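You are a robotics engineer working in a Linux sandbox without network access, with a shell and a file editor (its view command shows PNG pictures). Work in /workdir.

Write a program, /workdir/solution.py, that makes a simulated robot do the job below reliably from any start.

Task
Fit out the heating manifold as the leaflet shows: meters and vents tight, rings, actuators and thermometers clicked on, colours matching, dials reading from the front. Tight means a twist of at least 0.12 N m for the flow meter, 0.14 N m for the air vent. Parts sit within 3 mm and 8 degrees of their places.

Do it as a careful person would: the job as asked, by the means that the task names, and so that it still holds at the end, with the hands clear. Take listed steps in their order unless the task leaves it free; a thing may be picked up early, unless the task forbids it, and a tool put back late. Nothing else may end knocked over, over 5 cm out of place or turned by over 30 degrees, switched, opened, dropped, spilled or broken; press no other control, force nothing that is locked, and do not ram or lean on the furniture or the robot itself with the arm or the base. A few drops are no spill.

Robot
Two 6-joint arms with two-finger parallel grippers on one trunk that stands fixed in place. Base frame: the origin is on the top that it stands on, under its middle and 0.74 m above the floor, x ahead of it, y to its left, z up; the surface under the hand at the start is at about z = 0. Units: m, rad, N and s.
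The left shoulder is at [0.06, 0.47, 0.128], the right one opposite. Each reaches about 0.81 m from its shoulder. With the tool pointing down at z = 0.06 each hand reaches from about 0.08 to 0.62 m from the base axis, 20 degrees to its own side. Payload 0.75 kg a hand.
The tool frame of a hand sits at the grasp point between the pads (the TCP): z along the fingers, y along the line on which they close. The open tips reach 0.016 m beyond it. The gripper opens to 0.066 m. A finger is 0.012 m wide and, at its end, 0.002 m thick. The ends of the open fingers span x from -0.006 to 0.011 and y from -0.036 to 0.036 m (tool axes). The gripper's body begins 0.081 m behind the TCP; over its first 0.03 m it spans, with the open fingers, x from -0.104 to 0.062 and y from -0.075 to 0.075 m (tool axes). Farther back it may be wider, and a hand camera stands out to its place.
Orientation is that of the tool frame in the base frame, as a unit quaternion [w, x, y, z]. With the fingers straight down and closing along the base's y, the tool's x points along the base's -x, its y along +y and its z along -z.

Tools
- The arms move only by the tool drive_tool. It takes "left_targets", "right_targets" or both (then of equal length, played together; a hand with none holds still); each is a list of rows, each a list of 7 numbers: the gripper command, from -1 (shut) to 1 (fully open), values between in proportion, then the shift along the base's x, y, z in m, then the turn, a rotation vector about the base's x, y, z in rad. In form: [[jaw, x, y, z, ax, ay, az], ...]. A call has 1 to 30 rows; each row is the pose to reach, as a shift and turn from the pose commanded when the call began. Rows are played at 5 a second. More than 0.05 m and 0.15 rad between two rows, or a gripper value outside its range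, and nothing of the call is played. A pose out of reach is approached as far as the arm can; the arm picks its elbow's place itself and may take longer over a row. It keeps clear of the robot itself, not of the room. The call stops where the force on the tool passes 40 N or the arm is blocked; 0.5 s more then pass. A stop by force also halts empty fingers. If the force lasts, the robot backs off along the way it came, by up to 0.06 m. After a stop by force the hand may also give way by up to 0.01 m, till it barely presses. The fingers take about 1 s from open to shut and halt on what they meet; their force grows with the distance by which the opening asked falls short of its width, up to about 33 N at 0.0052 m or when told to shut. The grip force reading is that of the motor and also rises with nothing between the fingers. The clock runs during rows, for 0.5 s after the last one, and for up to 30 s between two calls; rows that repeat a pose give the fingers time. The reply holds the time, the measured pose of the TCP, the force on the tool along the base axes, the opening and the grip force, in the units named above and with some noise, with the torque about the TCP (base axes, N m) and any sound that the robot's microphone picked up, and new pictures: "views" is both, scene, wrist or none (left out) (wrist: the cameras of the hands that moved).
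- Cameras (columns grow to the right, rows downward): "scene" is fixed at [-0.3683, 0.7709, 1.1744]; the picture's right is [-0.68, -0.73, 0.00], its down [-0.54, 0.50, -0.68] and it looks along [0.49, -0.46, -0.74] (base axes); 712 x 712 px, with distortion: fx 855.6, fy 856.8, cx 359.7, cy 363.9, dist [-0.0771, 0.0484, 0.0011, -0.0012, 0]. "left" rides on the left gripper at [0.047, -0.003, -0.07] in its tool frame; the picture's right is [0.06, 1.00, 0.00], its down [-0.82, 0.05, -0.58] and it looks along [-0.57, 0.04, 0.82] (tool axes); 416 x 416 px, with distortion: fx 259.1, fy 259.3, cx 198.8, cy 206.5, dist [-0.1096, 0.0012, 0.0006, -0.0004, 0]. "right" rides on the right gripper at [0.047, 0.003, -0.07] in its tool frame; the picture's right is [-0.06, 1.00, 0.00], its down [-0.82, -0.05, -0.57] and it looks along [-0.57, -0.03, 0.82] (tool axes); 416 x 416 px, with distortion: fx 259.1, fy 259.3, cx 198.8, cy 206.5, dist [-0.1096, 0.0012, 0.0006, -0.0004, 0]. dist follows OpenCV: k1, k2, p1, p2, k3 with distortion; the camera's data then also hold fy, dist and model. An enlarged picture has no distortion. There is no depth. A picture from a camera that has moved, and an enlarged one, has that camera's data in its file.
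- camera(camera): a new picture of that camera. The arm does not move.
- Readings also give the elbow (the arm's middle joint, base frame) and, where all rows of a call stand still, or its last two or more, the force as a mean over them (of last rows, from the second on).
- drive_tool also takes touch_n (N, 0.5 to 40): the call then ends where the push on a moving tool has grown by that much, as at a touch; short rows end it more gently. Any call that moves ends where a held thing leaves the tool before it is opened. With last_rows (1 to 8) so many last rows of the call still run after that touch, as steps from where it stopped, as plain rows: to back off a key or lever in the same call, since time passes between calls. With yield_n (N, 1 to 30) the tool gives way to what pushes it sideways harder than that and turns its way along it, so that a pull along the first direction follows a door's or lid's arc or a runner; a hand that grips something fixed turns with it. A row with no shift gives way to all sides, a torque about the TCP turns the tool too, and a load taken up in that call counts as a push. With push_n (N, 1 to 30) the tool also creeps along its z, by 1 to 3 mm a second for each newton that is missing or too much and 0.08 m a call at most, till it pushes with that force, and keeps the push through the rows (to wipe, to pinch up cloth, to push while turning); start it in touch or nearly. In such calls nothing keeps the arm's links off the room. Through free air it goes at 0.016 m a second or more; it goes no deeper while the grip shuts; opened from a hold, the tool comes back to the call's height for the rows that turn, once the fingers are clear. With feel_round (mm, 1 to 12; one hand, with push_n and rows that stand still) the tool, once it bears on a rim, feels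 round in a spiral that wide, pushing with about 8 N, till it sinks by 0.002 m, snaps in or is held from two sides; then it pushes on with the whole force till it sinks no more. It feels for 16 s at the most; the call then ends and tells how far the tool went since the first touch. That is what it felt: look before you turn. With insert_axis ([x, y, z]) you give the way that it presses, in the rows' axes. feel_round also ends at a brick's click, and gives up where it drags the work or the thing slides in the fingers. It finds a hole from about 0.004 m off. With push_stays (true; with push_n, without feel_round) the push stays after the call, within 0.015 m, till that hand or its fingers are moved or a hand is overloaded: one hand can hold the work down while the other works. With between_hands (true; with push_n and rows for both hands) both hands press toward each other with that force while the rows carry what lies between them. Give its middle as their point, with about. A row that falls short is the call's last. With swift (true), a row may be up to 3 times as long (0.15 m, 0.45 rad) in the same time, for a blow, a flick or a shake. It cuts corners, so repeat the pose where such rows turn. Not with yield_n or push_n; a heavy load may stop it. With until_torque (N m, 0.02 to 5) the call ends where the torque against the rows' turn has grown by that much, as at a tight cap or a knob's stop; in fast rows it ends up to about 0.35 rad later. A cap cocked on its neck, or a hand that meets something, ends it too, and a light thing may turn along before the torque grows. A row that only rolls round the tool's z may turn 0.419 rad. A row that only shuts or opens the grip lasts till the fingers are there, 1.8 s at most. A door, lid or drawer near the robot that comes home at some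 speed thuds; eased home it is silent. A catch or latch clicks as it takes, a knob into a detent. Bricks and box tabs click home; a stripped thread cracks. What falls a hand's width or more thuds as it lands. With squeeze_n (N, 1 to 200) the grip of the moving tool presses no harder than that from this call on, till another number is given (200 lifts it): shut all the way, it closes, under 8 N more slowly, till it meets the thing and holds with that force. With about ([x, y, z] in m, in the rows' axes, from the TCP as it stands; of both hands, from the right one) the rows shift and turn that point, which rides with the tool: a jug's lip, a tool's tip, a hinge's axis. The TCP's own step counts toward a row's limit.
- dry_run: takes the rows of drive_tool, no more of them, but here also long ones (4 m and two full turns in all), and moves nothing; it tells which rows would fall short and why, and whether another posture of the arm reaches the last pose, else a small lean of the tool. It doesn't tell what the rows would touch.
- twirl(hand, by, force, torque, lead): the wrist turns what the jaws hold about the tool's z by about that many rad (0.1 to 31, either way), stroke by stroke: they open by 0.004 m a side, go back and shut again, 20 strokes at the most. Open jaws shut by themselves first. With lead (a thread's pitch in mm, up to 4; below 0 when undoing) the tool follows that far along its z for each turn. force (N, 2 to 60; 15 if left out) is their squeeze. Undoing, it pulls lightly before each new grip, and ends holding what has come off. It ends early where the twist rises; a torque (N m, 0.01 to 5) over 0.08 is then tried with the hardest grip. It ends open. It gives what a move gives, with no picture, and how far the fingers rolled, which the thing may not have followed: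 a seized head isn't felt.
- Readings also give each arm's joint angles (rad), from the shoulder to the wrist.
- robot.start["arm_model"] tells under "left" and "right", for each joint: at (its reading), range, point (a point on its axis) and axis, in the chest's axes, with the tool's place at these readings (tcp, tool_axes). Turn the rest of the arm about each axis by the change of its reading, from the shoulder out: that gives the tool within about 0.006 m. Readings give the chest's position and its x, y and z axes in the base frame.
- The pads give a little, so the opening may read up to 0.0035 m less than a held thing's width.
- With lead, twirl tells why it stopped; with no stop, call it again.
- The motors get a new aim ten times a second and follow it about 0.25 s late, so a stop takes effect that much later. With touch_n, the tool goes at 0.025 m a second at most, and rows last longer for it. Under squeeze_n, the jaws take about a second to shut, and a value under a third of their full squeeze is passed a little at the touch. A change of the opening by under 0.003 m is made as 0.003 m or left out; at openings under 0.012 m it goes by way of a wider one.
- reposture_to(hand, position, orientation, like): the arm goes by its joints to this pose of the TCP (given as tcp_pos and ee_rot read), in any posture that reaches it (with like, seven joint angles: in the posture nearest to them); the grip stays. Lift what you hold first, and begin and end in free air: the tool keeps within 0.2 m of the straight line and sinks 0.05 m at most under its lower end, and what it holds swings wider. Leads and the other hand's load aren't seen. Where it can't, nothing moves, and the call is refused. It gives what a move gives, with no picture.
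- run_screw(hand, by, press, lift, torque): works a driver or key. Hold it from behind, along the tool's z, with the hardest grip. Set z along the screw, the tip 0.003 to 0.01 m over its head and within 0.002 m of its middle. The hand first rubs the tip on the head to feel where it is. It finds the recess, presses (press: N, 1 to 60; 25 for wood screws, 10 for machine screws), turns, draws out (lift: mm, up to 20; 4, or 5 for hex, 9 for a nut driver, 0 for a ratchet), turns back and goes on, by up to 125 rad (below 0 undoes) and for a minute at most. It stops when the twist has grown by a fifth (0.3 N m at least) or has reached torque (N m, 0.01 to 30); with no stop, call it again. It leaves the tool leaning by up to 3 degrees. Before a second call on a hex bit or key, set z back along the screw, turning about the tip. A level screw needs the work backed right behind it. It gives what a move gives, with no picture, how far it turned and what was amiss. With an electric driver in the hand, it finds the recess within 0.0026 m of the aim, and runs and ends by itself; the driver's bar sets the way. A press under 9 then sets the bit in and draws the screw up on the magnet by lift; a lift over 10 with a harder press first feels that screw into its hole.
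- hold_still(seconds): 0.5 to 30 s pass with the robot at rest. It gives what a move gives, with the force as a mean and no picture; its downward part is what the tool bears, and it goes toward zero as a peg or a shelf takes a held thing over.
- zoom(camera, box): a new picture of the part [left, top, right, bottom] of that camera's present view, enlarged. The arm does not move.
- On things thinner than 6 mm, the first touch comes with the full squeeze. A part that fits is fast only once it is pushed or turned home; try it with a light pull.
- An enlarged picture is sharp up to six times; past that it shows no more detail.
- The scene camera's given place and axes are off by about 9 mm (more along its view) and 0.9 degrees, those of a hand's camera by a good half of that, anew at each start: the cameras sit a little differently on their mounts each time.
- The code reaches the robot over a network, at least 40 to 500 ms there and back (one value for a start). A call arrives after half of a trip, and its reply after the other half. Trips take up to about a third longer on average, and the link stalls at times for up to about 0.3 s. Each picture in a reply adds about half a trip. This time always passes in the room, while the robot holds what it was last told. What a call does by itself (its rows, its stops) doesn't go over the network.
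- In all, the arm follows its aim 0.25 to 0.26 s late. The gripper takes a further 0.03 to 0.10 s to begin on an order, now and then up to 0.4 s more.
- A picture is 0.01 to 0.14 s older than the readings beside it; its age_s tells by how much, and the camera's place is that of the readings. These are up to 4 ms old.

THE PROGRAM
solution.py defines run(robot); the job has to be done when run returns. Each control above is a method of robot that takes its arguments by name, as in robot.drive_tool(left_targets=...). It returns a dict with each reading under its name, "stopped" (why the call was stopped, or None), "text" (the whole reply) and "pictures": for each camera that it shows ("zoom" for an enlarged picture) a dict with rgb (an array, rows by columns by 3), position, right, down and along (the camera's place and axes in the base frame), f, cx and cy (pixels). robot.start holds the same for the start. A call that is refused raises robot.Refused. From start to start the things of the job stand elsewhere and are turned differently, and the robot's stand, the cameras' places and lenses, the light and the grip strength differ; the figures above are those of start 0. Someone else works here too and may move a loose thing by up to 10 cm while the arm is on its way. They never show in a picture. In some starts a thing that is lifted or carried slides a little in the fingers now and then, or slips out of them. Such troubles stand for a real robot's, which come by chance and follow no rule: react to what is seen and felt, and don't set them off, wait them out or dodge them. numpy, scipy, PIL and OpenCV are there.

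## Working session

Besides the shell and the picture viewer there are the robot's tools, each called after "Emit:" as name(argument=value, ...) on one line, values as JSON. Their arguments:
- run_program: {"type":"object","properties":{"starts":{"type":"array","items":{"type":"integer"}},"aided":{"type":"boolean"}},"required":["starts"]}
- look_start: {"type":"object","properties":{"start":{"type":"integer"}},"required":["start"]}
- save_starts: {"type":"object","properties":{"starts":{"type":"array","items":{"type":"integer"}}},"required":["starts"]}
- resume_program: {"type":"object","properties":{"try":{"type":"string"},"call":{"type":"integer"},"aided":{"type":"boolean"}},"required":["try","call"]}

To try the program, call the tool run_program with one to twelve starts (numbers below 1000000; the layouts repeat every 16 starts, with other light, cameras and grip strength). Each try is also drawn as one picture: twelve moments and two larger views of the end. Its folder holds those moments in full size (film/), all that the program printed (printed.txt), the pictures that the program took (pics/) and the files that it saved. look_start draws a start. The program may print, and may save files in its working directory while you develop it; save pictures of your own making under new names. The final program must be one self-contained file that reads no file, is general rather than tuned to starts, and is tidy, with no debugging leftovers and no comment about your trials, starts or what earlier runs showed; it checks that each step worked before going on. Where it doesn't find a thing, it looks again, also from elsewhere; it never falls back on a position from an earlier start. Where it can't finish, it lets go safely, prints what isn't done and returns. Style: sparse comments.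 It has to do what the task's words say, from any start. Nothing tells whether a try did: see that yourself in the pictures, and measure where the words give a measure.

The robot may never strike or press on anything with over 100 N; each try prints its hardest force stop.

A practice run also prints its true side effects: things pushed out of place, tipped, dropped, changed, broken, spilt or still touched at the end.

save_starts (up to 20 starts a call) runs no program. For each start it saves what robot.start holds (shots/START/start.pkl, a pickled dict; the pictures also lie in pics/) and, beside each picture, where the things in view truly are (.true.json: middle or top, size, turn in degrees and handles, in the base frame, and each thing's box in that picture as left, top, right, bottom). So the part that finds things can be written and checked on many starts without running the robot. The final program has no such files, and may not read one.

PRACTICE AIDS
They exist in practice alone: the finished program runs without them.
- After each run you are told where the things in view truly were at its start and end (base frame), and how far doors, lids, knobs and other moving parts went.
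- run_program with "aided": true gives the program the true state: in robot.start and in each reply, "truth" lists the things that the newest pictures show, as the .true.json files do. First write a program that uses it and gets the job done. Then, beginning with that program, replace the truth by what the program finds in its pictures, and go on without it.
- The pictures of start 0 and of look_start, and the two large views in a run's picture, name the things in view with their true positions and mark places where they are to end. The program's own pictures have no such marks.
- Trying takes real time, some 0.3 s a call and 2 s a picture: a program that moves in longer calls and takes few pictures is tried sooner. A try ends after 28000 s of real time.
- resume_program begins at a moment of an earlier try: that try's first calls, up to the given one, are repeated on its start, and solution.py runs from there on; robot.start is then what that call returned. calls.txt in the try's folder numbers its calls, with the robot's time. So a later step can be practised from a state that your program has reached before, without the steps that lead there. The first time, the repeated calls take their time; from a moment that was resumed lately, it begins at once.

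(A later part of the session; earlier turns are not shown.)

Emit:
run_program(starts=[9019,9020,9021,9022,9023,10000,10007,10001,10004,10005,10009,10010])

```text
start 9019: the program ran to its end; ended at 1424 s after 1101 calls; force stops 0; side effects: none; picture: runs/065_start9019/film.png
truly, at the start (base frame, m): lock collar middle [0.161, 0.255, 0.006], turned 46.0 degrees; lock collar middle [0.604, 0.357, 0.006], turned 56.0 degrees; lock collar middle [0.467, 0.549, 0.006], turned -64.0 degrees; lock collar middle [0.16, -0.06, 0.006], turned 22.0 degrees; flow meter middle [0.376, 0.463, 0.05], turned -100.0 degrees; valve adapter ring middle [0.201, -0.214, 0.006], turned -104.0 degrees; yellow actuator middle [0.137, -0.253, 0.026], turned -80.0 degrees; flow meter middle [0.367, 0.411, 0.05], turned -100.0 degrees; valve adapter ring middle [0.241, -0.305, 0.006], turned -98.0 degrees; green actuator middle [0.425, -0.221, 0.021], turned 137.0 degrees; flow meter middle [0.358, 0.359, 0.05], turned -100.0 degrees; valve adapter ring middle [0.305, -0.208, 0.006], turned -75.0 degrees; orange actuator middle [0.269, -0.396, 0.026], turned -95.0 degrees; flow meter middle [0.349, 0.307, 0.05], turned -100.0 degrees; valve adapter ring middle [0.34, -0.285, 0.006], turned -90.0 degrees; purple actuator middle [0.4, -0.344, 0.026], turned -86.0 degrees
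truly, at the end (base frame, m): lock collar middle [0.356, -0.013, 0.09], turned 16.0 degrees; lock collar middle [0.355, 0.043, 0.09], turned -139.0 degrees; lock collar middle [0.355, 0.098, 0.09], turned -168.0 degrees; lock collar middle [0.355, -0.068, 0.09], turned 36.0 degrees; flow meter middle [0.355, 0.098, 0.092], turned 166.0 degrees; yellow actuator middle [0.27, 0.098, 0.092], turned -80.0 degrees; flow meter middle [0.355, 0.043, 0.092], turned -146.0 degrees; green actuator middle [0.27, 0.043, 0.092], turned 122.0 degrees; flow meter middle [0.355, -0.012, 0.092], turned 96.0 degrees; orange actuator middle [0.27, -0.012, 0.092], turned -65.0 degrees; flow meter middle [0.355, -0.067, 0.092], turned 95.0 degrees; purple actuator middle [0.27, -0.067, 0.092], turned -57.0 degrees; air vent middle [0.27, -0.123, 0.089], turned 154.0 degrees; red thermometer middle [0.355, 0.155, 0.078], turned -90.0 degrees; air vent middle [0.355, -0.123, 0.089], turned -170.0 degrees; blue thermometer middle [0.27, 0.155, 0.078], turned -90.0 degrees

start 9020: the program ran to its end; ended at 6604 s after 3563 calls; force stops 0; side effects: none; picture: runs/065_start9020/film.png
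truly, at the start (base frame, m): lock collar middle [0.429, 0.314, 0.006], turned 157.0 degrees; lock collar middle [0.436, 0.501, 0.006], turned 114.0 degrees; lock collar middle [0.187, 0.393, 0.006], turned -11.0 degrees; lock collar middle [0.166, 0.275, 0.006], turned 2.0 degrees; flow meter middle [0.32, 0.404, 0.05], turned -83.0 degrees; valve adapter ring middle [0.247, -0.252, 0.006], turned -82.0 degrees; yellow actuator middle [0.23, -0.455, 0.026], turned -115.0 degrees; flow meter middle [0.326, 0.352, 0.05], turned -83.0 degrees; valve adapter ring middle [0.181, -0.357, 0.006], turned 108.0 degrees; green actuator middle [0.404, -0.25, 0.026], turned -76.0 degrees; flow meter middle [0.333, 0.299, 0.05], turned -83.0 degrees; valve adapter ring middle [0.36, -0.319, 0.006], turned -117.0 degrees; orange actuator middle [0.447, -0.329, 0.021], turned -60.0 degrees; flow meter middle [0.339, 0.247, 0.05], turned -83.0 degrees; valve adapter ring middle [0.26, -0.312, 0.006], turned -98.0 degrees; purple actuator middle [0.307, -0.404, 0.026], turned -105.0 degrees
truly, at the end (base frame, m): lock collar middle [0.355, -0.118, 0.09], turned 22.0 degrees; lock collar middle [0.355, 0.048, 0.09], turned 6.0 degrees; lock collar middle [0.354, -0.007, 0.09], turned 121.0 degrees; flow meter middle [0.355, 0.048, 0.092], turned 178.0 degrees; yellow actuator middle [0.27, 0.048, 0.092], turned -159.0 degrees; flow meter middle [0.355, -0.007, 0.092], turned -173.0 degrees; green actuator middle [0.27, -0.007, 0.092], turned -90.0 degrees; orange actuator middle [0.406, -0.184, 0.021], turned 8.0 degrees; flow meter middle [0.355, -0.117, 0.092], turned -98.0 degrees; air vent middle [0.27, -0.173, 0.089], turned -170.0 degrees; red thermometer middle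 [0.355, 0.105, 0.078], turned -90.0 degrees; blue thermometer middle [0.27, 0.105, 0.078], turned -90.0 degrees; fittings holder middle [0.297, 0.322, 0.014], turned -83.0 degrees; tape measure middle [0.63, -0.64, 0.033], turned -70.0 degrees; enamel mug middle [0.63, 0.6, 0.04], turned -50.0 degrees
Trying again after: the lock collar stuck on its way
Trying again after: the lock collar stuck on its way
Trying again after: the lock collar stuck on its way
Trying again after: stopped in row 7 (right hand): the held thing left the tool; the commanded pose is now the measured one
Trying again after: no orange actuator can be taken
Trying again after: no orange actuator can be taken
Trying again after: no orange actuator can be taken
Trying again after: no orange actuator can be taken
Trying again after: no orange actuator can be taken
Trying again after: no orange actuator can be taken
Trying again after: no orange actuator can be taken
Trying again after: no orange actuator can be taken
Trying again after: no orange actuator can be taken
Trying again after: no orange actuator can be taken
Trying again after: no orange actuator can be taken
Trying again after: no orange actuator can be taken
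Trying again after: no orange actuator can be taken
Trying again after: no orange actuator can be taken
Trying again after: no orange actuator can be taken
Trying again after: no orange actuator can be taken
Trying again after: no orange actuator can be taken
Trying again after: no orange actuator can be taken
Trying again after: no orange actuator can be taken
Trying again after: no orange actuator can be taken
Trying again after: no orange actuator can be taken
Trying again after: no orange actuator can be taken
Trying again after: no orange actuator can be taken
Not done: orange actuator on its valve

start 9021: the program ran to its end; ended at 1470 s after 1141 calls; force stops 0; side effects: none; picture: runs/065_start9021/film.png
truly, at the start (base frame, m): lock collar middle [0.44, 0.226, 0.006], turned 83.0 degrees; lock collar middle [0.468, 0.573, 0.006], turned 81.0 degrees; lock collar middle [0.388, 0.631, 0.006], turned -78.0 degrees; lock collar middle [0.431, 0.483, 0.006], turned -88.0 degrees; flow meter middle [0.34, 0.523, 0.05], turned -94.0 degrees; valve adapter ring middle [0.197, -0.185, 0.006], turned -94.0 degrees; yellow actuator middle [0.179, -0.318, 0.026], turned -89.0 degrees; flow meter middle [0.337, 0.47, 0.05], turned -94.0 degrees; valve adapter ring middle [0.223, -0.258, 0.006], turned -96.0 degrees; green actuator middle [0.431, -0.171, 0.026], turned -117.0 degrees; flow meter middle [0.333, 0.417, 0.05], turned -94.0 degrees; valve adapter ring middle [0.288, -0.188, 0.006], turned -109.0 degrees; orange actuator middle [0.271, -0.36, 0.026], turned -115.0 degrees; flow meter middle [0.33, 0.364, 0.05], turned -94.0 degrees; valve adapter ring middle [0.313, -0.26, 0.006], turned -109.0 degrees; purple actuator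 middle [0.464, -0.245, 0.026], turned -54.0 degrees
truly, at the end (base frame, m): lock collar middle [0.355, -0.018, 0.09], turned 84.0 degrees; lock collar middle [0.355, 0.093, 0.09], turned -54.0 degrees; lock collar middle [0.354, 0.148, 0.09], turned 163.0 degrees; lock collar middle [0.355, 0.038, 0.09], turned 137.0 degrees; flow meter middle [0.355, 0.148, 0.092], turned 162.0 degrees; yellow actuator middle [0.27, 0.148, 0.092], turned -44.0 degrees; flow meter middle [0.355, 0.093, 0.092], turned 94.0 degrees; green actuator middle [0.27, 0.093, 0.092], turned -101.0 degrees; flow meter middle [0.355, 0.038, 0.092], turned -154.0 degrees; orange actuator middle [0.27, 0.038, 0.092], turned -85.0 degrees; flow meter middle [0.355, -0.017, 0.092], turned -1.0 degrees; purple actuator middle [0.27, -0.017, 0.092], turned 22.0 degrees; air vent middle [0.27, -0.073, 0.089], turned -46.0 degrees; red thermometer middle [0.355, 0.205, 0.078], turned -90.0 degrees; air vent middle [0.355, -0.073, 0.089], turned 168.0 degrees; blue thermometer middle [0.27, 0.205, 0.078], turned -90.0 degrees

start 9022: the program ran to its end; ended at 1603 s after 1277 calls; force stops 0; side effects: none; picture: runs/065_start9022/film.png
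truly, at the start (base frame, m): lock collar middle [0.25, 0.434, 0.006], turned 3.0 degrees; lock collar middle [0.136, 0.193, 0.006], turned -180.0 degrees; lock collar middle [0.463, 0.15, 0.006], turned 161.0 degrees; lock collar middle [0.103, 0.343, 0.006], turned -121.0 degrees; flow meter middle [0.489, 0.4, 0.05], turned -95.0 degrees; valve adapter ring middle [0.14, -0.255, 0.006], turned -117.0 degrees; yellow actuator middle [0.161, -0.344, 0.021], turned 145.0 degrees; flow meter middle [0.484, 0.347, 0.05], turned -95.0 degrees; valve adapter ring middle [0.238, -0.328, 0.006], turned -124.0 degrees; green actuator middle [0.382, -0.264, 0.026], turned -76.0 degrees; flow meter middle [0.48, 0.294, 0.05], turned -95.0 degrees; valve adapter ring middle [0.316, -0.287, 0.006], turned -80.0 degrees; orange actuator middle [0.354, -0.466, 0.021], turned -175.0 degrees; flow meter middle [0.475, 0.241, 0.05], turned -95.0 degrees; valve adapter ring middle [0.241, -0.256, 0.006], turned -74.0 degrees; purple actuator middle [0.422, -0.376, 0.026], turned -112.0 degrees
truly, at the end (base frame, m): lock collar middle [0.355, 0.047, 0.09], turned -86.0 degrees; lock collar middle [0.355, -0.117, 0.09], turned 150.0 degrees; lock collar middle [0.355, -0.007, 0.09], turned -50.0 degrees; lock collar middle [0.355, -0.063, 0.09], turned 60.0 degrees; flow meter middle [0.355, 0.048, 0.092], turned 161.0 degrees; yellow actuator middle [0.27, 0.048, 0.092], turned -44.0 degrees; flow meter middle [0.355, -0.007, 0.092], turned 88.0 degrees; green actuator middle [0.27, -0.007, 0.092], turned -91.0 degrees; flow meter middle [0.355, -0.062, 0.092], turned 99.0 degrees; orange actuator middle [0.27, -0.062, 0.092], turned 15.0 degrees; flow meter middle [0.355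, -0.117, 0.092], turned -110.0 degrees; purple actuator middle [0.27, -0.117, 0.092], turned -22.0 degrees; air vent middle [0.27, -0.173, 0.089], turned -167.0 degrees; red thermometer middle [0.355, 0.105, 0.078], turned -91.0 degrees; air vent middle [0.355, -0.173, 0.089], turned -120.0 degrees; blue thermometer middle [0.27, 0.105, 0.078], turned -91.0 degrees
Trying again after: the lock collar is not where it was seen
Trying again after: the hand did not get to the yellow actuator

start 9023: the program ran to its end; ended at 1671 s after 1194 calls; force stops 0; side effects: none; picture: runs/065_start9023/film.png
truly, at the start (base frame, m): lock collar middle [0.425, 0.602, 0.006], turned 156.0 degrees; lock collar middle [0.488, 0.385, 0.006], turned 40.0 degrees; lock collar middle [0.333, 0.613, 0.006], turned 149.0 degrees; lock collar middle [0.162, 0.155, 0.006], turned -97.0 degrees; flow meter middle [0.389, 0.481, 0.05], turned -126.0 degrees; valve adapter ring middle [0.153, -0.108, 0.006], turned -124.0 degrees; yellow actuator middle [0.127, -0.317, 0.026], turned -86.0 degrees; flow meter middle [0.358, 0.438, 0.05], turned -126.0 degrees; valve adapter ring middle [0.188, -0.221, 0.006], turned -125.0 degrees; green actuator middle [0.368, -0.159, 0.026], turned -94.0 degrees; flow meter middle [0.327, 0.396, 0.05], turned -126.0 degrees; valve adapter ring middle [0.297, -0.168, 0.006], turned -127.0 degrees; orange actuator middle [0.447, -0.329, 0.026], turned -66.0 degrees; flow meter middle [0.296, 0.353, 0.05], turned -126.0 degrees; valve adapter ring middle [0.286, -0.289, 0.006], turned -57.0 degrees; purple actuator middle [0.371, -0.27, 0.026], turned -95.0 degrees
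truly, at the end (base frame, m): lock collar middle [0.354, 0.093, 0.09], turned 20.0 degrees; lock collar middle [0.355, 0.038, 0.09], turned -80.0 degrees; lock collar middle [0.355, 0.147, 0.09], turned 75.0 degrees; lock collar middle [0.356, -0.017, 0.09], turned -157.0 degrees; flow meter middle [0.355, 0.147, 0.092], turned 130.0 degrees; yellow actuator middle [0.27, 0.148, 0.092], turned -41.0 degrees; flow meter middle [0.355, 0.093, 0.092], turned 98.0 degrees; green actuator middle [0.27, 0.092, 0.092], turned -80.0 degrees; flow meter middle [0.355, 0.038, 0.092], turned 87.0 degrees; orange actuator middle [0.27, 0.038, 0.092], turned -20.0 degrees; flow meter middle [0.355, -0.017, 0.092], turned -11.0 degrees; purple actuator middle [0.27, -0.018, 0.092], turned -63.0 degrees; air vent middle [0.27, -0.073, 0.089], turned -73.0 degrees; red thermometer middle [0.355, 0.205, 0.078], turned -91.0 degrees; air vent middle [0.355, -0.073, 0.089], turned 130.0 degrees; blue thermometer middle [0.27, 0.205, 0.078], turned -90.0 degrees
Trying again after: the lock collar is not where it was seen

start 10000: the program ran to its end; ended at 1569 s after 1148 calls; force stops 0; side effects: none; picture: runs/065_start10000/film.png
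truly, at the start (base frame, m): lock collar middle [0.21, 0.491, 0.006], turned 7.0 degrees; lock collar middle [0.506, 0.5, 0.006], turned 38.0 degrees; lock collar middle [0.073, 0.188, 0.006], turned 140.0 degrees; lock collar middle [0.163, 0.338, 0.006], turned -123.0 degrees; flow meter middle [0.337, 0.561, 0.05], turned -77.0 degrees; valve adapter ring middle [0.129, -0.108, 0.006], turned -89.0 degrees; yellow actuator middle [0.168, -0.322, 0.021], turned -29.0 degrees; flow meter middle [0.349, 0.509, 0.05], turned -77.0 degrees; valve adapter ring middle [0.177, -0.246, 0.006], turned -111.0 degrees; green actuator middle [0.405, -0.174, 0.026], turned -85.0 degrees; flow meter middle [0.36, 0.457, 0.05], turned -77.0 degrees; valve adapter ring middle [0.328, -0.179, 0.006], turned -124.0 degrees; orange actuator middle [0.446, -0.318, 0.026], turned -118.0 degrees; flow meter middle [0.372, 0.406, 0.05], turned -77.0 degrees; valve adapter ring middle [0.25, -0.255, 0.006], turned -63.0 degrees; purple actuator middle [0.47, -0.181, 0.026], turned -75.0 degrees
truly, at the end (base frame, m): lock collar middle [0.355, 0.093, 0.09], turned -114.0 degrees; lock collar middle [0.355, 0.148, 0.09], turned -51.0 degrees; lock collar middle [0.355, -0.018, 0.09], turned -84.0 degrees; lock collar middle [0.355, 0.038, 0.09], turned 161.0 degrees; flow meter middle [0.355, 0.148, 0.092], turned 168.0 degrees; yellow actuator middle [0.27, 0.147, 0.092], turned -31.0 degrees; flow meter middle [0.355, 0.093, 0.092], turned -146.0 degrees; green actuator middle [0.27, 0.092, 0.092], turned -69.0 degrees; flow meter middle [0.355, 0.038, 0.092], turned -168.0 degrees; orange actuator middle [0.27, 0.037, 0.092], turned -73.0 degrees; flow meter middle [0.355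, -0.018, 0.092], turned 14.0 degrees; purple actuator middle [0.27, -0.018, 0.092], turned -44.0 degrees; air vent middle [0.27, -0.073, 0.089], turned -48.0 degrees; red thermometer middle [0.355, 0.205, 0.078], turned -90.0 degrees; air vent middle [0.355, -0.073, 0.089], turned 45.0 degrees; blue thermometer middle [0.27, 0.205, 0.078], turned -90.0 degrees

start 10007: the program ran to its end; ended at 1536 s after 1127 calls; force stops 0; side effects: none; picture: runs/065_start10007/film.png
truly, at the start (base frame, m): lock collar middle [0.141, 0.104, 0.006], turned 6.0 degrees; lock collar middle [0.558, 0.39, 0.006], turned 94.0 degrees; lock collar middle [0.52, 0.313, 0.006], turned 45.0 degrees; lock collar middle [0.181, -0.088, 0.006], turned 168.0 degrees; flow meter middle [0.4, 0.386, 0.05], turned -101.0 degrees; valve adapter ring middle [0.204, -0.289, 0.006], turned -122.0 degrees; yellow actuator middle [0.223, -0.454, 0.026], turned -86.0 degrees; flow meter middle [0.389, 0.334, 0.05], turned -101.0 degrees; valve adapter ring middle [0.099, -0.322, 0.006], turned -64.0 degrees; green actuator middle [0.402, -0.285, 0.026], turned -79.0 degrees; flow meter middle [0.379, 0.282, 0.05], turned -101.0 degrees; valve adapter ring middle [0.277, -0.268, 0.006], turned -76.0 degrees; orange actuator middle [0.307, -0.412, 0.026], turned -79.0 degrees; flow meter middle [0.369, 0.23, 0.05], turned -101.0 degrees; valve adapter ring middle [0.29, -0.348, 0.006], turned -89.0 degrees; purple actuator middle [0.473, -0.324, 0.026], turned -80.0 degrees
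truly, at the end (base frame, m): lock collar middle [0.355, -0.062, 0.09], turned 20.0 degrees; lock collar middle [0.355, 0.048, 0.09], turned 5.0 degrees; lock collar middle [0.354, -0.007, 0.09], turned -89.0 degrees; lock collar middle [0.355, -0.118, 0.09], turned -163.0 degrees; flow meter middle [0.355, 0.048, 0.092], turned -179.0 degrees; yellow actuator middle [0.27, 0.048, 0.092], turned -115.0 degrees; flow meter middle [0.355, -0.007, 0.092], turned -110.0 degrees; green actuator middle [0.27, -0.008, 0.092], turned -49.0 degrees; flow meter middle [0.355, -0.062, 0.092], turned 95.0 degrees; orange actuator middle [0.27, -0.063, 0.092], turned -35.0 degrees; flow meter middle [0.355, -0.118, 0.092], turned -80.0 degrees; purple actuator middle [0.27, -0.118, 0.092], turned -39.0 degrees; air vent middle [0.27, -0.173, 0.089], turned 169.0 degrees; red thermometer middle [0.355, 0.105, 0.078], turned -91.0 degrees; air vent middle [0.355, -0.173, 0.089], turned -176.0 degrees; blue thermometer middle [0.27, 0.105, 0.078], turned -91.0 degrees

start 10001: the program ran to its end; ended at 1541 s after 1130 calls; force stops 0; side effects: none; picture: runs/065_start10001/film.png
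truly, at the start (base frame, m): lock collar middle [0.201, 0.228, 0.006], turned -72.0 degrees; lock collar middle [0.142, -0.04, 0.006], turned 150.0 degrees; lock collar middle [0.181, 0.465, 0.006], turned 98.0 degrees; flow meter middle [0.402, 0.392, 0.05], turned -91.0 degrees; valve adapter ring middle [0.166, -0.173, 0.006], turned -106.0 degrees; yellow actuator middle [0.127, -0.296, 0.026], turned -128.0 degrees; flow meter middle [0.401, 0.339, 0.05], turned -91.0 degrees; valve adapter ring middle [0.222, -0.308, 0.006], turned -74.0 degrees; green actuator middle [0.38, -0.289, 0.021], turned -179.0 degrees; flow meter middle [0.4, 0.286, 0.05], turned -91.0 degrees; valve adapter ring middle [0.31, -0.269, 0.006], turned -71.0 degrees; orange actuator middle [0.226, -0.427, 0.026], turned -98.0 degrees; flow meter middle [0.399, 0.233, 0.05], turned -91.0 degrees; valve adapter ring middle [0.309, -0.328, 0.006], turned -75.0 degrees; purple actuator middle [0.335, -0.406, 0.026], turned -87.0 degrees; air vent middle [0.342, 0.393, 0.047], turned -91.0 degrees
truly, at the end (base frame, m): lock collar middle [0.355, -0.007, 0.09], turned -102.0 degrees; lock collar middle [0.355, -0.118, 0.09], turned 165.0 degrees; lock collar middle [0.355, -0.062, 0.09], turned -58.0 degrees; flow meter middle [0.355, 0.048, 0.092], turned 167.0 degrees; yellow actuator middle [0.27, 0.048, 0.092], turned 143.0 degrees; flow meter middle [0.355, -0.007, 0.092], turned -137.0 degrees; green actuator middle [0.27, -0.007, 0.092], turned -13.0 degrees; flow meter middle [0.355, -0.062, 0.092], turned 72.0 degrees; orange actuator middle [0.27, -0.062, 0.092], turned -53.0 degrees; flow meter middle [0.355, -0.117, 0.092], turned -121.0 degrees; purple actuator middle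 [0.27, -0.117, 0.092], turned -41.0 degrees; air vent middle [0.27, -0.173, 0.089], turned -175.0 degrees; red thermometer middle [0.355, 0.105, 0.078], turned -90.0 degrees; air vent middle [0.355, -0.173, 0.089], turned -130.0 degrees; blue thermometer middle [0.27, 0.105, 0.078], turned -90.0 degrees

start 10004: the program ran to its end; ended at 1562 s after 1142 calls; force stops 0; side effects: none; picture: runs/065_start10004/film.png
truly, at the start (base frame, m): lock collar middle [0.524, 0.463, 0.006], turned 42.0 degrees; lock collar middle [0.173, 0.29, 0.006], turned 76.0 degrees; lock collar middle [0.191, 0.146, 0.006], turned 160.0 degrees; lock collar middle [0.061, 0.308, 0.006], turned -129.0 degrees; flow meter middle [0.357, 0.435, 0.05], turned -108.0 degrees; valve adapter ring middle [0.167, -0.209, 0.006], turned -96.0 degrees; yellow actuator middle [0.209, -0.406, 0.026], turned -97.0 degrees; flow meter middle [0.341, 0.385, 0.05], turned -108.0 degrees; valve adapter ring middle [0.19, -0.314, 0.006], turned -115.0 degrees; green actuator middle [0.377, -0.278, 0.026], turned -78.0 degrees; flow meter middle [0.325, 0.334, 0.05], turned -108.0 degrees; valve adapter ring middle [0.314, -0.287, 0.006], turned -86.0 degrees; orange actuator middle [0.371, -0.438, 0.026], turned -108.0 degrees; flow meter middle [0.308, 0.284, 0.05], turned -108.0 degrees; valve adapter ring middle [0.317, -0.361, 0.006], turned -72.0 degrees; purple actuator middle [0.461, -0.374, 0.026], turned -75.0 degrees
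truly, at the end (base frame, m): lock collar middle [0.354, 0.048, 0.09], turned -46.0 degrees; lock collar middle [0.355, -0.063, 0.09], turned -105.0 degrees; lock collar middle [0.354, -0.118, 0.09], turned 174.0 degrees; lock collar middle [0.356, -0.008, 0.09], turned 140.0 degrees; flow meter middle [0.355, 0.048, 0.092], turned 154.0 degrees; yellow actuator middle [0.27, 0.048, 0.092], turned -142.0 degrees; flow meter middle [0.355, -0.007, 0.092], turned 89.0 degrees; green actuator middle [0.27, -0.007, 0.092], turned -62.0 degrees; flow meter middle [0.355, -0.062, 0.092], turned 86.0 degrees; orange actuator middle [0.27, -0.062, 0.092], turned -48.0 degrees; flow meter middle [0.355, -0.117, 0.092], turned -124.0 degrees; purple actuator middle [0.27, -0.117, 0.092], turned -30.0 degrees; air vent middle [0.27, -0.173, 0.089], turned 160.0 degrees; red thermometer middle [0.355, 0.105, 0.078], turned -90.0 degrees; air vent middle [0.355, -0.173, 0.089], turned 167.0 degrees; blue thermometer middle [0.27, 0.105, 0.078], turned -90.0 degrees

start 10005: the program ran to its end; ended at 1730 s after 1316 calls; force stops 0; side effects: none; picture: runs/065_start10005/film.png
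truly, at the start (base frame, m): lock collar middle [0.237, 0.46, 0.006], turned -151.0 degrees; lock collar middle [0.195, 0.359, 0.006], turned -134.0 degrees; lock collar middle [0.144, 0.297, 0.006], turned -20.0 degrees; lock collar middle [0.464, 0.139, 0.006], turned 61.0 degrees; flow meter middle [0.392, 0.378, 0.05], turned -99.0 degrees; valve adapter ring middle [0.134, -0.265, 0.006], turned -74.0 degrees; yellow actuator middle [0.226, -0.41, 0.021], turned -179.0 degrees; flow meter middle [0.384, 0.325, 0.05], turned -99.0 degrees; valve adapter ring middle [0.154, -0.333, 0.006], turned -91.0 degrees; green actuator middle [0.39, -0.254, 0.026], turned -84.0 degrees; flow meter middle [0.376, 0.273, 0.05], turned -99.0 degrees; valve adapter ring middle [0.245, -0.273, 0.006], turned -136.0 degrees; orange actuator middle [0.419, -0.411, 0.026], turned -81.0 degrees; flow meter middle [0.368, 0.22, 0.05], turned -99.0 degrees; valve adapter ring middle [0.272, -0.344, 0.006], turned -101.0 degrees; purple actuator middle [0.319, -0.407, 0.026], turned -68.0 degrees
truly, at the end (base frame, m): lock collar middle [0.355, 0.048, 0.09], turned 119.0 degrees; lock collar middle [0.355, -0.007, 0.09], turned 46.0 degrees; lock collar middle [0.355, -0.062, 0.09], turned -35.0 degrees; lock collar middle [0.355, -0.118, 0.09], turned -150.0 degrees; flow meter middle [0.355, 0.048, 0.092], turned -169.0 degrees; yellow actuator middle [0.27, 0.048, 0.092], turned -135.0 degrees; flow meter middle [0.355, -0.007, 0.092], turned -129.0 degrees; green actuator middle [0.27, -0.007, 0.092], turned -22.0 degrees; flow meter middle [0.355, -0.062, 0.092], turned 104.0 degrees; orange actuator middle [0.27, -0.062, 0.092], turned 7.0 degrees; flow meter middle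 [0.355, -0.117, 0.092], turned -78.0 degrees; purple actuator middle [0.27, -0.117, 0.092], turned -22.0 degrees; air vent middle [0.27, -0.173, 0.089], turned -163.0 degrees; red thermometer middle [0.355, 0.105, 0.078], turned -91.0 degrees; air vent middle [0.355, -0.173, 0.089], turned -97.0 degrees; blue thermometer middle [0.27, 0.105, 0.078], turned -91.0 degrees
Trying again after: the green actuator is not where it was seen

start 10009: the program ran to its end; ended at 1572 s after 1203 calls; force stops 0; side effects: none; picture: runs/065_start10009/film.png
truly, at the start (base frame, m): lock collar middle [0.027, 0.254, 0.006], turned -130.0 degrees; lock collar middle [0.275, 0.22, 0.006], turned 87.0 degrees; lock collar middle [0.162, 0.147, 0.006], turned 173.0 degrees; lock collar middle [0.202, 0.463, 0.006], turned 153.0 degrees; flow meter middle [0.42, 0.414, 0.05], turned -76.0 degrees; valve adapter ring middle [0.172, -0.259, 0.006], turned -89.0 degrees; yellow actuator middle [0.139, -0.323, 0.026], turned -66.0 degrees; flow meter middle [0.434, 0.363, 0.05], turned -76.0 degrees; valve adapter ring middle [0.236, -0.29, 0.006], turned -116.0 degrees; green actuator middle [0.366, -0.276, 0.026], turned -76.0 degrees; flow meter middle [0.447, 0.311, 0.05], turned -76.0 degrees; valve adapter ring middle [0.303, -0.254, 0.006], turned -92.0 degrees; flow meter middle [0.46, 0.26, 0.05], turned -76.0 degrees; valve adapter ring middle [0.308, -0.349, 0.006], turned -110.0 degrees; purple actuator middle [0.392, -0.394, 0.026], turned -121.0 degrees; air vent middle [0.362, 0.399, 0.047], turned -76.0 degrees
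truly, at the end (base frame, m): lock collar middle [0.356, -0.007, 0.09], turned -132.0 degrees; lock collar middle [0.355, -0.063, 0.09], turned 162.0 degrees; lock collar middle [0.355, -0.118, 0.09], turned -171.0 degrees; lock collar middle [0.355, 0.048, 0.09], turned 49.0 degrees; flow meter middle [0.355, 0.048, 0.092], turned -147.0 degrees; yellow actuator middle [0.27, 0.047, 0.092], turned -156.0 degrees; flow meter middle [0.355, -0.007, 0.092], turned -121.0 degrees; green actuator middle [0.27, -0.008, 0.092], turned -31.0 degrees; flow meter middle [0.355, -0.063, 0.092], turned 74.0 degrees; orange actuator middle [0.27, -0.063, 0.092], turned 60.0 degrees; flow meter middle [0.355, -0.118, 0.092], turned -97.0 degrees; purple actuator middle [0.27, -0.118, 0.092], turned -76.0 degrees; air vent middle [0.27, -0.173, 0.089], turned -150.0 degrees; red thermometer middle [0.355, 0.105, 0.078], turned -90.0 degrees; air vent middle [0.355, -0.173, 0.089], turned -120.0 degrees; blue thermometer middle [0.27, 0.105, 0.078], turned -90.0 degrees

start 10010: the program ran to its end; ended at 1608 s after 1175 calls; force stops 0; side effects: none; picture: runs/065_start10010/film.png
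truly, at the start (base frame, m): lock collar middle [0.132, 0.29, 0.006], turned 100.0 degrees; lock collar middle [0.151, 0.08, 0.006], turned 166.0 degrees; lock collar middle [0.239, 0.393, 0.006], turned 17.0 degrees; lock collar middle [0.428, 0.162, 0.006], turned -99.0 degrees; flow meter middle [0.417, 0.499, 0.05], turned -87.0 degrees; valve adapter ring middle [0.143, -0.109, 0.006], turned -58.0 degrees; yellow actuator middle [0.262, -0.39, 0.026], turned -94.0 degrees; flow meter middle [0.42, 0.446, 0.05], turned -87.0 degrees; valve adapter ring middle [0.168, -0.301, 0.006], turned -51.0 degrees; green actuator middle [0.447, -0.21, 0.026], turned -61.0 degrees; flow meter middle [0.422, 0.393, 0.05], turned -87.0 degrees; valve adapter ring middle [0.307, -0.205, 0.006], turned -89.0 degrees; orange actuator middle [0.42, -0.401, 0.026], turned -86.0 degrees; flow meter middle [0.425, 0.34, 0.05], turned -87.0 degrees; valve adapter ring middle [0.298, -0.281, 0.006], turned 94.0 degrees; purple actuator middle [0.426, -0.318, 0.026], turned -89.0 degrees
truly, at the end (base frame, m): lock collar middle [0.355, 0.042, 0.09], turned 55.0 degrees; lock collar middle [0.355, -0.067, 0.09], turned 165.0 degrees; lock collar middle [0.355, 0.098, 0.09], turned -43.0 degrees; lock collar middle [0.356, -0.013, 0.09], turned 21.0 degrees; flow meter middle [0.355, 0.098, 0.092], turned 173.0 degrees; yellow actuator middle [0.27, 0.098, 0.092], turned -49.0 degrees; flow meter middle [0.355, 0.043, 0.092], turned -159.0 degrees; green actuator middle [0.27, 0.043, 0.092], turned -32.0 degrees; flow meter middle [0.355, -0.012, 0.092], turned -143.0 degrees; orange actuator middle [0.27, -0.012, 0.092], turned -41.0 degrees; flow meter middle [0.355, -0.067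, 0.092], turned 65.0 degrees; purple actuator middle [0.27, -0.067, 0.092], turned -60.0 degrees; air vent middle [0.27, -0.123, 0.089], turned 168.0 degrees; red thermometer middle [0.355, 0.155, 0.078], turned -91.0 degrees; air vent middle [0.355, -0.123, 0.089], turned -170.0 degrees; blue thermometer middle [0.27, 0.155, 0.078], turned -91.0 degrees
Trying again after: no air vent can be taken
```

View /workdir/runs/065_start9020/film.png

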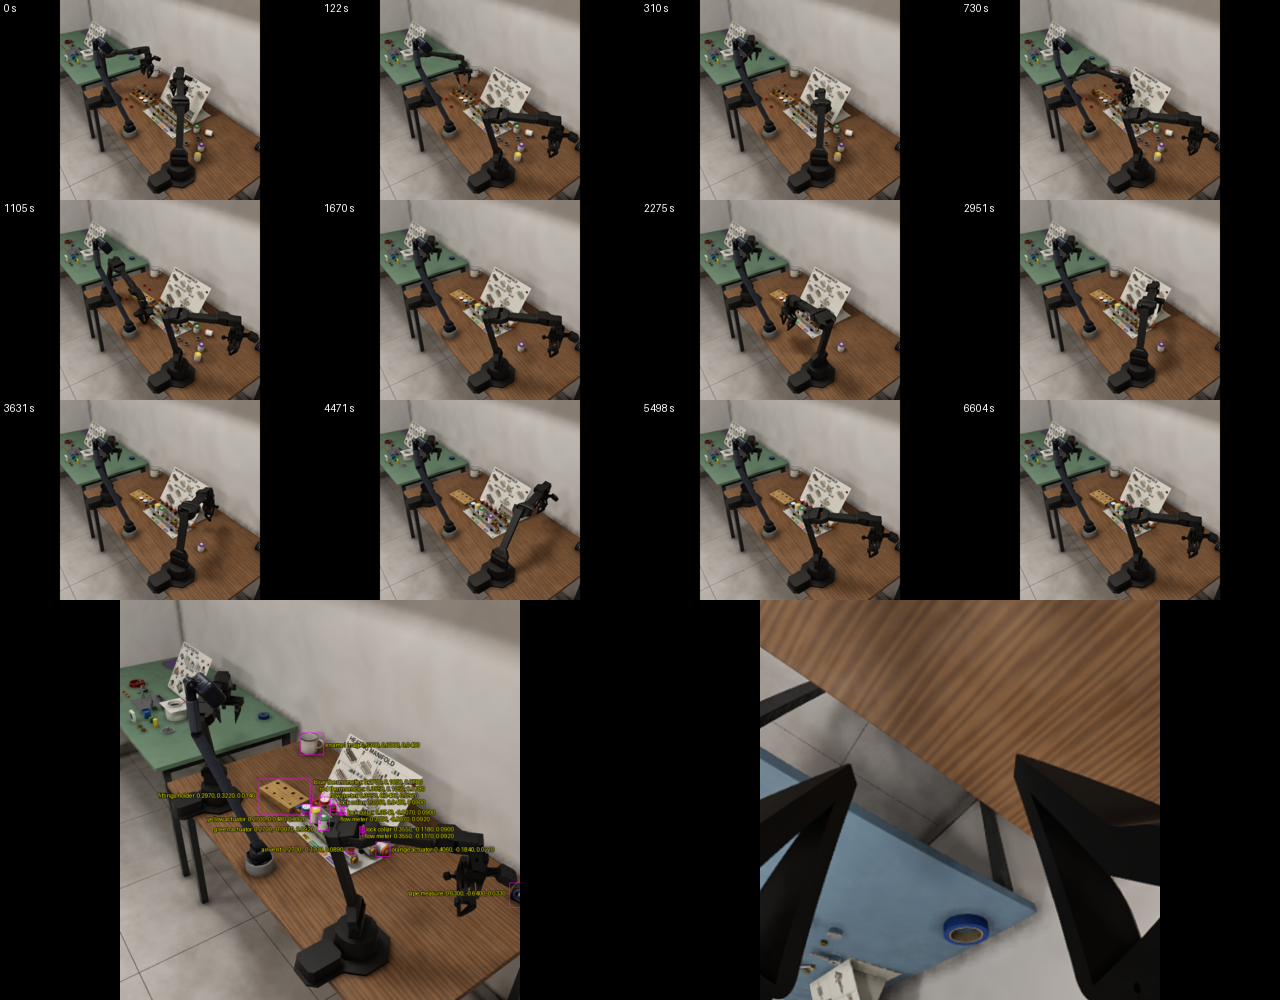

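View /workdir/runs/065_start10001/film.png

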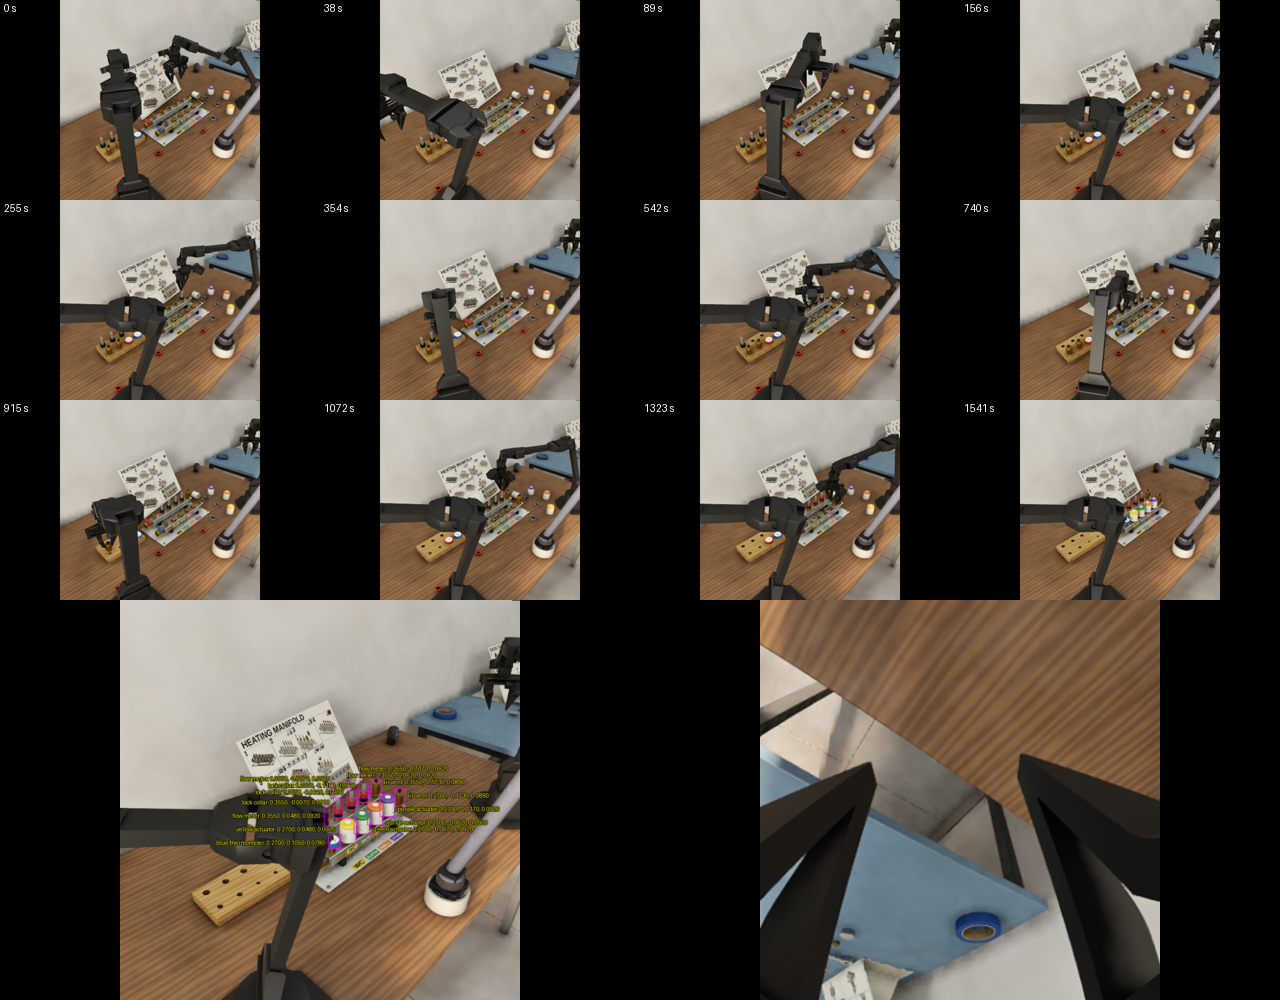

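```bash
cd /workdir; cat dev/harness.py; cat dev/devutil.py; cat exp/all.py exp/collars.py exp/drop.py
```

```text
import os, sys, io, traceback, functools
class Rec:
    """Records every call; keeps pictures as png."""
    def __init__(s,robot,n0=0):
        s._r=robot; s.start=robot.start; s.Refused=robot.Refused; s.n=n0; s.calls=[]; s.t=robot.start.get('t',0); s.truth=robot.start.get('truth'); s.npic=0
    def __getattr__(s,name):
        if name.startswith('_'): raise AttributeError(name)
        def call(**kw):
            s.n+=1
            try: r=getattr(s._r,name)(**kw)
            except s.Refused as e:
                s.calls.append((s.n,name,kw,('refused',str(e)))); log('REFUSED',name,e); raise
            s.t=r.get('t',s.t)
            if r.get('truth'): s.truth=r['truth']
            s.calls.append((s.n,name,kw,{k:v for k,v in r.items() if k not in('pictures','arm_model')})); s.last=r
            for p in (r.get('pictures') or {}).values(): p['call']=s.n; s.npic+=1
            if r.get('stopped'): log('STOPPED:',r['stopped'])
            if r.get('heard'): log('HEARD',r['heard'])
            return r
        return call
REC=None; SUMMARY=[]; T0=time.time(); LOGF=None
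def log(*a):
    line=(f'[{REC.n} {REC.t:.0f}s] ' if REC else '')+' '.join(str(x) for x in a)
    if LOGF: LOGF.write(line+'\n'); LOGF.flush()
    else: print(line)
def pack(r):
    r=dict(r)
    if r.get('pictures'):
        r['pictures']={k:{**p,'rgb':cv2.imencode('.png',np.asarray(p['rgb']),[cv2.IMWRITE_PNG_COMPRESSION,1])[1]} for k,p in r['pictures'].items()}
    return r
def unpack(r):
    r=dict(r)
    if r.get('pictures'): r['pictures']={k:{**p,'rgb':cv2.imdecode(p['rgb'],1)} for k,p in r['pictures'].items()}
    return r
def _consts():
    c={'kind:'+k.name:k for k in KINDS}
    c.update({n:globals()[n] for n in ('TRAY','EASEL','TRUNK','ARM_BASE')}); c.update({f'finger{s}':f for s,f in FINGERS.items()}); return c
class _P(pickle.Pickler):
    def __init__(s,h): super().__init__(h); s.ids={id(v):k for k,v in _consts().items()}
    def persistent_id(s,o):
        if isinstance(o,Rec) or type(o).__name__=='Replay': return 'robot'
        if isinstance(o,type) and globals().get(o.__name__) is o: return 'class:'+o.__name__
        return s.ids.get(id(o))
def dump(o,f):
    with open(f,'wb') as h: _P(h).dump(o)
def load(f,robot=None):
    c=_consts()
    class _U(pickle.Unpickler):
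        def persistent_load(s,i): return robot if i=='robot' else c[i] if i in c else globals()[i[6:]]
    return _U(open(f,'rb')).load()
def _vget(s):
    d={k:v for k,v in s.__dict__.items() if k not in('image','tones','smooth','rgb','blocked')}
    d['png']=cv2.imencode('.png',s.rgb,[cv2.IMWRITE_PNG_COMPRESSION,3])[1]; return d
def _vset(s,d):
    s.__dict__.update(d)
    if 'png' in d:
        s.rgb=cv2.imdecode(s.__dict__.pop('png'),1); s.image=s.rgb.astype(np.float32); s.blocked=np.zeros(s.rgb.shape[:2],bool)
        s.smooth=cv2.GaussianBlur(s.image,(0,0),0.7); s.casts=d.get('casts') or [np.zeros(3)]
View.__getstate__=_vget; View.__setstate__=_vset
_vinit=View.__init__
def _v2(s,p): _vinit(s,p); s.call=p.get('call',0)
View.__init__=_v2
def P6(d): return np.round(d*U,1)
def mm(p): return np.round(np.asarray(p)*1000,1)
def wrapm(cls,name,before=None,after=None):
    f=getattr(cls,name) if isinstance(cls,type) else cls[name]
    @functools.wraps(f)
    def g(*a,**k):
        if before: before(*a,**k)
        t=time.process_time(); r=f(*a,**k); CPU[name]=CPU.get(name,0)+time.process_time()-t
        if after: after(r,*a,**k)
        return r
    setattr(cls,name,g) if isinstance(cls,type) else cls.__setitem__(name,g)
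CPU={}
def tdesc(t): return f'{t.kind.name}@{mm(t.pose.p)} tilt {np.degrees(np.arccos(np.clip(t.pose.axis[2],-1,1))):.0f}'
def hdesc(a,p): return f'{a.name[0].upper()} {mm(p.p)} yaw {np.degrees(p.yaw-np.pi)%360:.0f} tilt {np.degrees(np.arccos(np.clip(-p.axis[2],-1,1))):.0f} q {a.joints_for(p)[0].round(2)}'
def tru(thing,arm=None):
    T=REC.truth; T=T.get('things') if isinstance(T,dict) else T
    arm=arm or JOB[0].active
    if not T or arm is None: return ''
    key=thing.kind.name.split()[-1]; c=[(arm.base()(t['centre'])-thing.middle,t) for t in T if key in t['name'] and 'centre' in t]
    if not c: return ''
    d,t=min(c,key=lambda x:norm(x[0]))
    return f"TRUE{mm(d)} tilt {t.get('tilt')} z {t['centre'][2]}" if norm(d)<0.3 else ''
JOB=[None]; COUNT=[]
def instrument():
    os.makedirs('v',exist_ok=True)
    def ck(job,site,*a):
        dump(job,f'ck_{REC.n}.pkl'); log('=====',site.name,f'real {time.time()-T0:.0f}')
    wrapm(Job,'fit',ck,lambda r,job,site: (log('done' if site.done else 'NOT DONE',site.name),site.done or SUMMARY.append('NOT DONE '+site.name)))
    def step(job,f,*a):
        if f.__name__ in('fetch','deliver','fasten'): dump(job,f'ck_{REC.n}.pkl'); log('--',f.__name__)
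    wrapm(Job,'attempt',step)
    wrapm(Job,'recover',lambda job,arm: (log('MISHAP','w',mm(arm.width),hdesc(arm,arm.pose)),COUNT.append(1)))
    LAST=[None]; mi=Mishap.__init__
    def m2(s,*a): mi(s,*a); LAST[0]=a
    Mishap.__init__=m2
    wrapm(Job,'choose',None,lambda r,*a: log('choose',tdesc(r[3]),hdesc(r[1],r[2]),'cost %.1f'%r[0]) if r[0]<np.inf else log('nothing to choose'))
    wrapm(Plan,'shove',None,lambda r,p,*a: log('SHOVE',tdesc(p.thing),*((hdesc(r[1],r[2]),mm(r[3]),'cost %.1f'%r[0]) if r[0]<np.inf else ['impossible'])))
    wrapm(Job,'search',lambda job,kinds,*a: log('search',[(k.name,job.world.missing(k)) for k in kinds if job.world.missing(k)]),
          lambda r,job,kinds,*a: log('searched, missing',[(k.name,job.world.missing(k)) for k in kinds if job.world.missing(k)]))
    S={}
    def s0(w,view,hand):
        S['t']=list(w.things); dump((w,view,hand),f'v/{view.call}.pkl')
    def s1(r,w,view,hand):
        for t in S['t']:
            if t not in w.things: log('   gone',tdesc(t),'view',view.call)
        for t in w.things:
            if t not in S['t']: log('   found',tdesc(t),'view',view.call,f'range {t.range:.2f}')
    wrapm(World,'lose',lambda w,t: log('   lose',tdesc(t)))
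    wrapm(World,'survey',s0,s1); wrapm(World,'guesses'); wrapm(globals(),'route'); wrapm(globals(),'lookout'); wrapm(Arm,'way')
    wrapm(World,'find_furniture',None,lambda r,w,v,d: (log('furniture',round(w.easel_proof),[(mm(p.p)[:2],round(p.yaw,2)) for _,p in w.furniture()]),dump(v,'v/scene.pkl')))
    wrapm(World,'read_dial',None,lambda r,*a: log('   dial',r if r is None else round(np.degrees(r),1)))
    wrapm(World,'check_site',lambda w,view,site,hand: dump((w,view,hand,w.sites.index(site)),f'v/{view.call}s.pkl'),lambda r,w,v,site,hand: log('   site',r,site.thing and mm(site.thing.pose.p[2]),FITS[-1],tru(site.thing)))
    def sg0(a,view,*x,**k): S['cam']=a.camera_model(view.q)[0]
    def sg1(r,a,view,*x,**k):
        if not r or len(a.sightings)<9 or norm(view.pose.p-S['cam'].p)>0.001: log('   sight',r,FITS[-1],'cam change',P6(view.pose.minus(S['cam'])),'local',mm(a.local))
    wrapm(Arm,'sight',sg0,sg1)
    FITS=[]
    wrapm(Fit,'refine',None,lambda r,f,*a,**k: FITS.append(f'{f.count}/{f.share:.2f}') or FITS.__delitem__(slice(0,-5)))
    def h0(job,a,view): S['hold']=a.hold; dump((job.world,view,a),f'v/{view.call}h.pkl')
    wrapm(Job,'check_hold',h0,lambda r,job,a,view: log('   hold',FITS[-2:],'change',P6(a.hold.minus(S['hold'])),'slant',round(np.degrees(slant(a.hold)),1),'w',mm(a.width),tru(a.held,a)))
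    def st0(a,*x,**k): S['n']=REC.n
    wrapm(Arm,'settle',st0,lambda r,a,goal,tol,*x: log('   settle',mm(r),'of',mm(tol),'in',REC.n-S['n']))
    def b1(r,a,goal,force=0,**k):
        log('   bear',force,'miss',mm(a.pose.p-goal.p),'F',a.force,('origin z %.1f'%((a.pose*a.hold).p[2]*1000)) if a.held else '')
    wrapm(Arm,'bear',None,b1)
    TW=[]
    wrapm(Arm,'roll',None,lambda r,a,by: TW.append(('%d' if by>.2 else '(%d)')%round(r*100)) if by>0 else None)
    def g1(r,a,o):
        if o==0: log('   shut',mm(a.width))
        elif TW: log('   twists',*TW,'z',mm(a.pose.p[2])); TW.clear()
    wrapm(Arm,'grip',None,g1)
    def pm(r,a,tool,op):
        if REC.calls and REC.calls[-1][1]=='dry_run' and S.get('dry')!=REC.n: S['dry']=REC.n; log('   permits',r,'cramp',mm(a.cramp(tool)),hdesc(a,tool),str(REC.calls[-1][3].get('text'))[:110])
    wrapm(Arm,'permits',None,pm)
    wrapm(Job,'set_down',lambda job,a,goal: log('   set down',mm(goal.p),hdesc(a,goal*a.hold.inv())))
    wrapm(Job,'insert',lambda job,a,site,goal: log('   insert',mm(goal.p),hdesc(a,goal*a.hold.inv())))
def devrun(robot,main,ck=None):
    global REC,LOGF
    REC=Rec(robot,int(ck.split('_')[-1][:-4]) if ck else 0); LOGF=open('log.txt','w'); instrument()
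    globals()['print']=lambda *a,**k: log('PRINT',*a) if not k else __import__('builtins').print(*a,**k)
    try:
        JOB[0]=load(ck,REC) if ck else Job(REC); main(JOB[0])
    except Exception: traceback.print_exc(file=sys.stdout); traceback.print_exc(file=LOGF)
    finally:
        pickle.dump((pack(robot.start),REC.calls),open('calls.pkl','wb'))
        log('cpu',{k:round(v) for k,v in CPU.items()})
        print(f'calls {REC.n} pics {REC.npic} sim {REC.t:.0f}s real {time.time()-T0:.0f}s cpu {time.process_time():.0f}s mishaps {len(COUNT)}',*SUMMARY,file=sys.stdout)
import pickle, time
np.set_printoptions(suppress=True,linewidth=170,precision=3)
U=np.array([1e3,1e3,1e3,57.3,57.3,57.3])
def drawfit(f,scale=2,im=None):
    v=f.view
    if im is None: im=cv2.resize(v.rgb,None,fx=scale,fy=scale,interpolation=cv2.INTER_CUBIC)
    if not hasattr(f,'edges'): return im
    for p,h in zip(v.project(f.motion()(f.edges.rest)),f.hits):
        cv2.circle(im,tuple(np.round(((p+0.5)*scale-0.5)*16).astype(int).tolist()),14,(0,255,0) if h else (255,0,255),-1,cv2.LINE_AA,4)
    return im
def darkmask(v): v.blocked=ndimage.binary_dilation(ndimage.binary_opening(v.rgb.max(2)<55,iterations=5),iterations=3)
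def readpose(st,h):
    q=st[h+'_ee_rot']; return Pose(st[h+'_tcp_pos'],Rotation.from_quat(list(q[1:])+[q[0]]).as_matrix())
def run(robot): devrun(robot,Job.run)
def main(job):
    job.prepare()
    def after(r,job,a,pose,tol):
        T=REC.truth; T=T.get('things') if isinstance(T,dict) else T
        log('   aligned',mm((a.pose*a.hold).p),'wanted',mm(pose.p),'local',mm(a.local))
    wrapm(Job,'align',None,after)
    for site in job.world.sites[:14]:
        job.fit(site)
def run(robot): devrun(robot,main)
def drops(job):
    rng=np.random.default_rng(int(job.arms[0].reading.p[0]*1e6)); S={'due':False}
    fit,travel,play=Job.fit,Job.travel,Arm.play
    def fit2(self,site):
        if site.name in S: return
        S[site.name]=1; S['due']=rng.random()<0.5; return fit(self,site)
    def travel2(self,arm,goal,opening=None):
        S['cut']=bool(arm.held and S['due'])
        try: return travel(self,arm,goal,opening)
        finally: S['cut']=False
    def play2(self,aims,jaw=None,bearing=False):
        if not (S.get('cut') and self.held): return play(self,aims,jaw,bearing)
        S['cut']=S['due']=False
        k=max(2,int(len(aims)*rng.uniform(0,1)**1.5*0.9)); play(self,aims[:k])
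        log('DROP',tdesc(Thing(self.held.kind,self.pose*self.hold)),k,len(aims))
        self.grip(self.width+0.012); self.grip(0); raise Mishap('test drop')
    Job.fit,Job.travel,Arm.play=fit2,travel2,play2
    job.run()
def run(robot): devrun(robot,drops)
```

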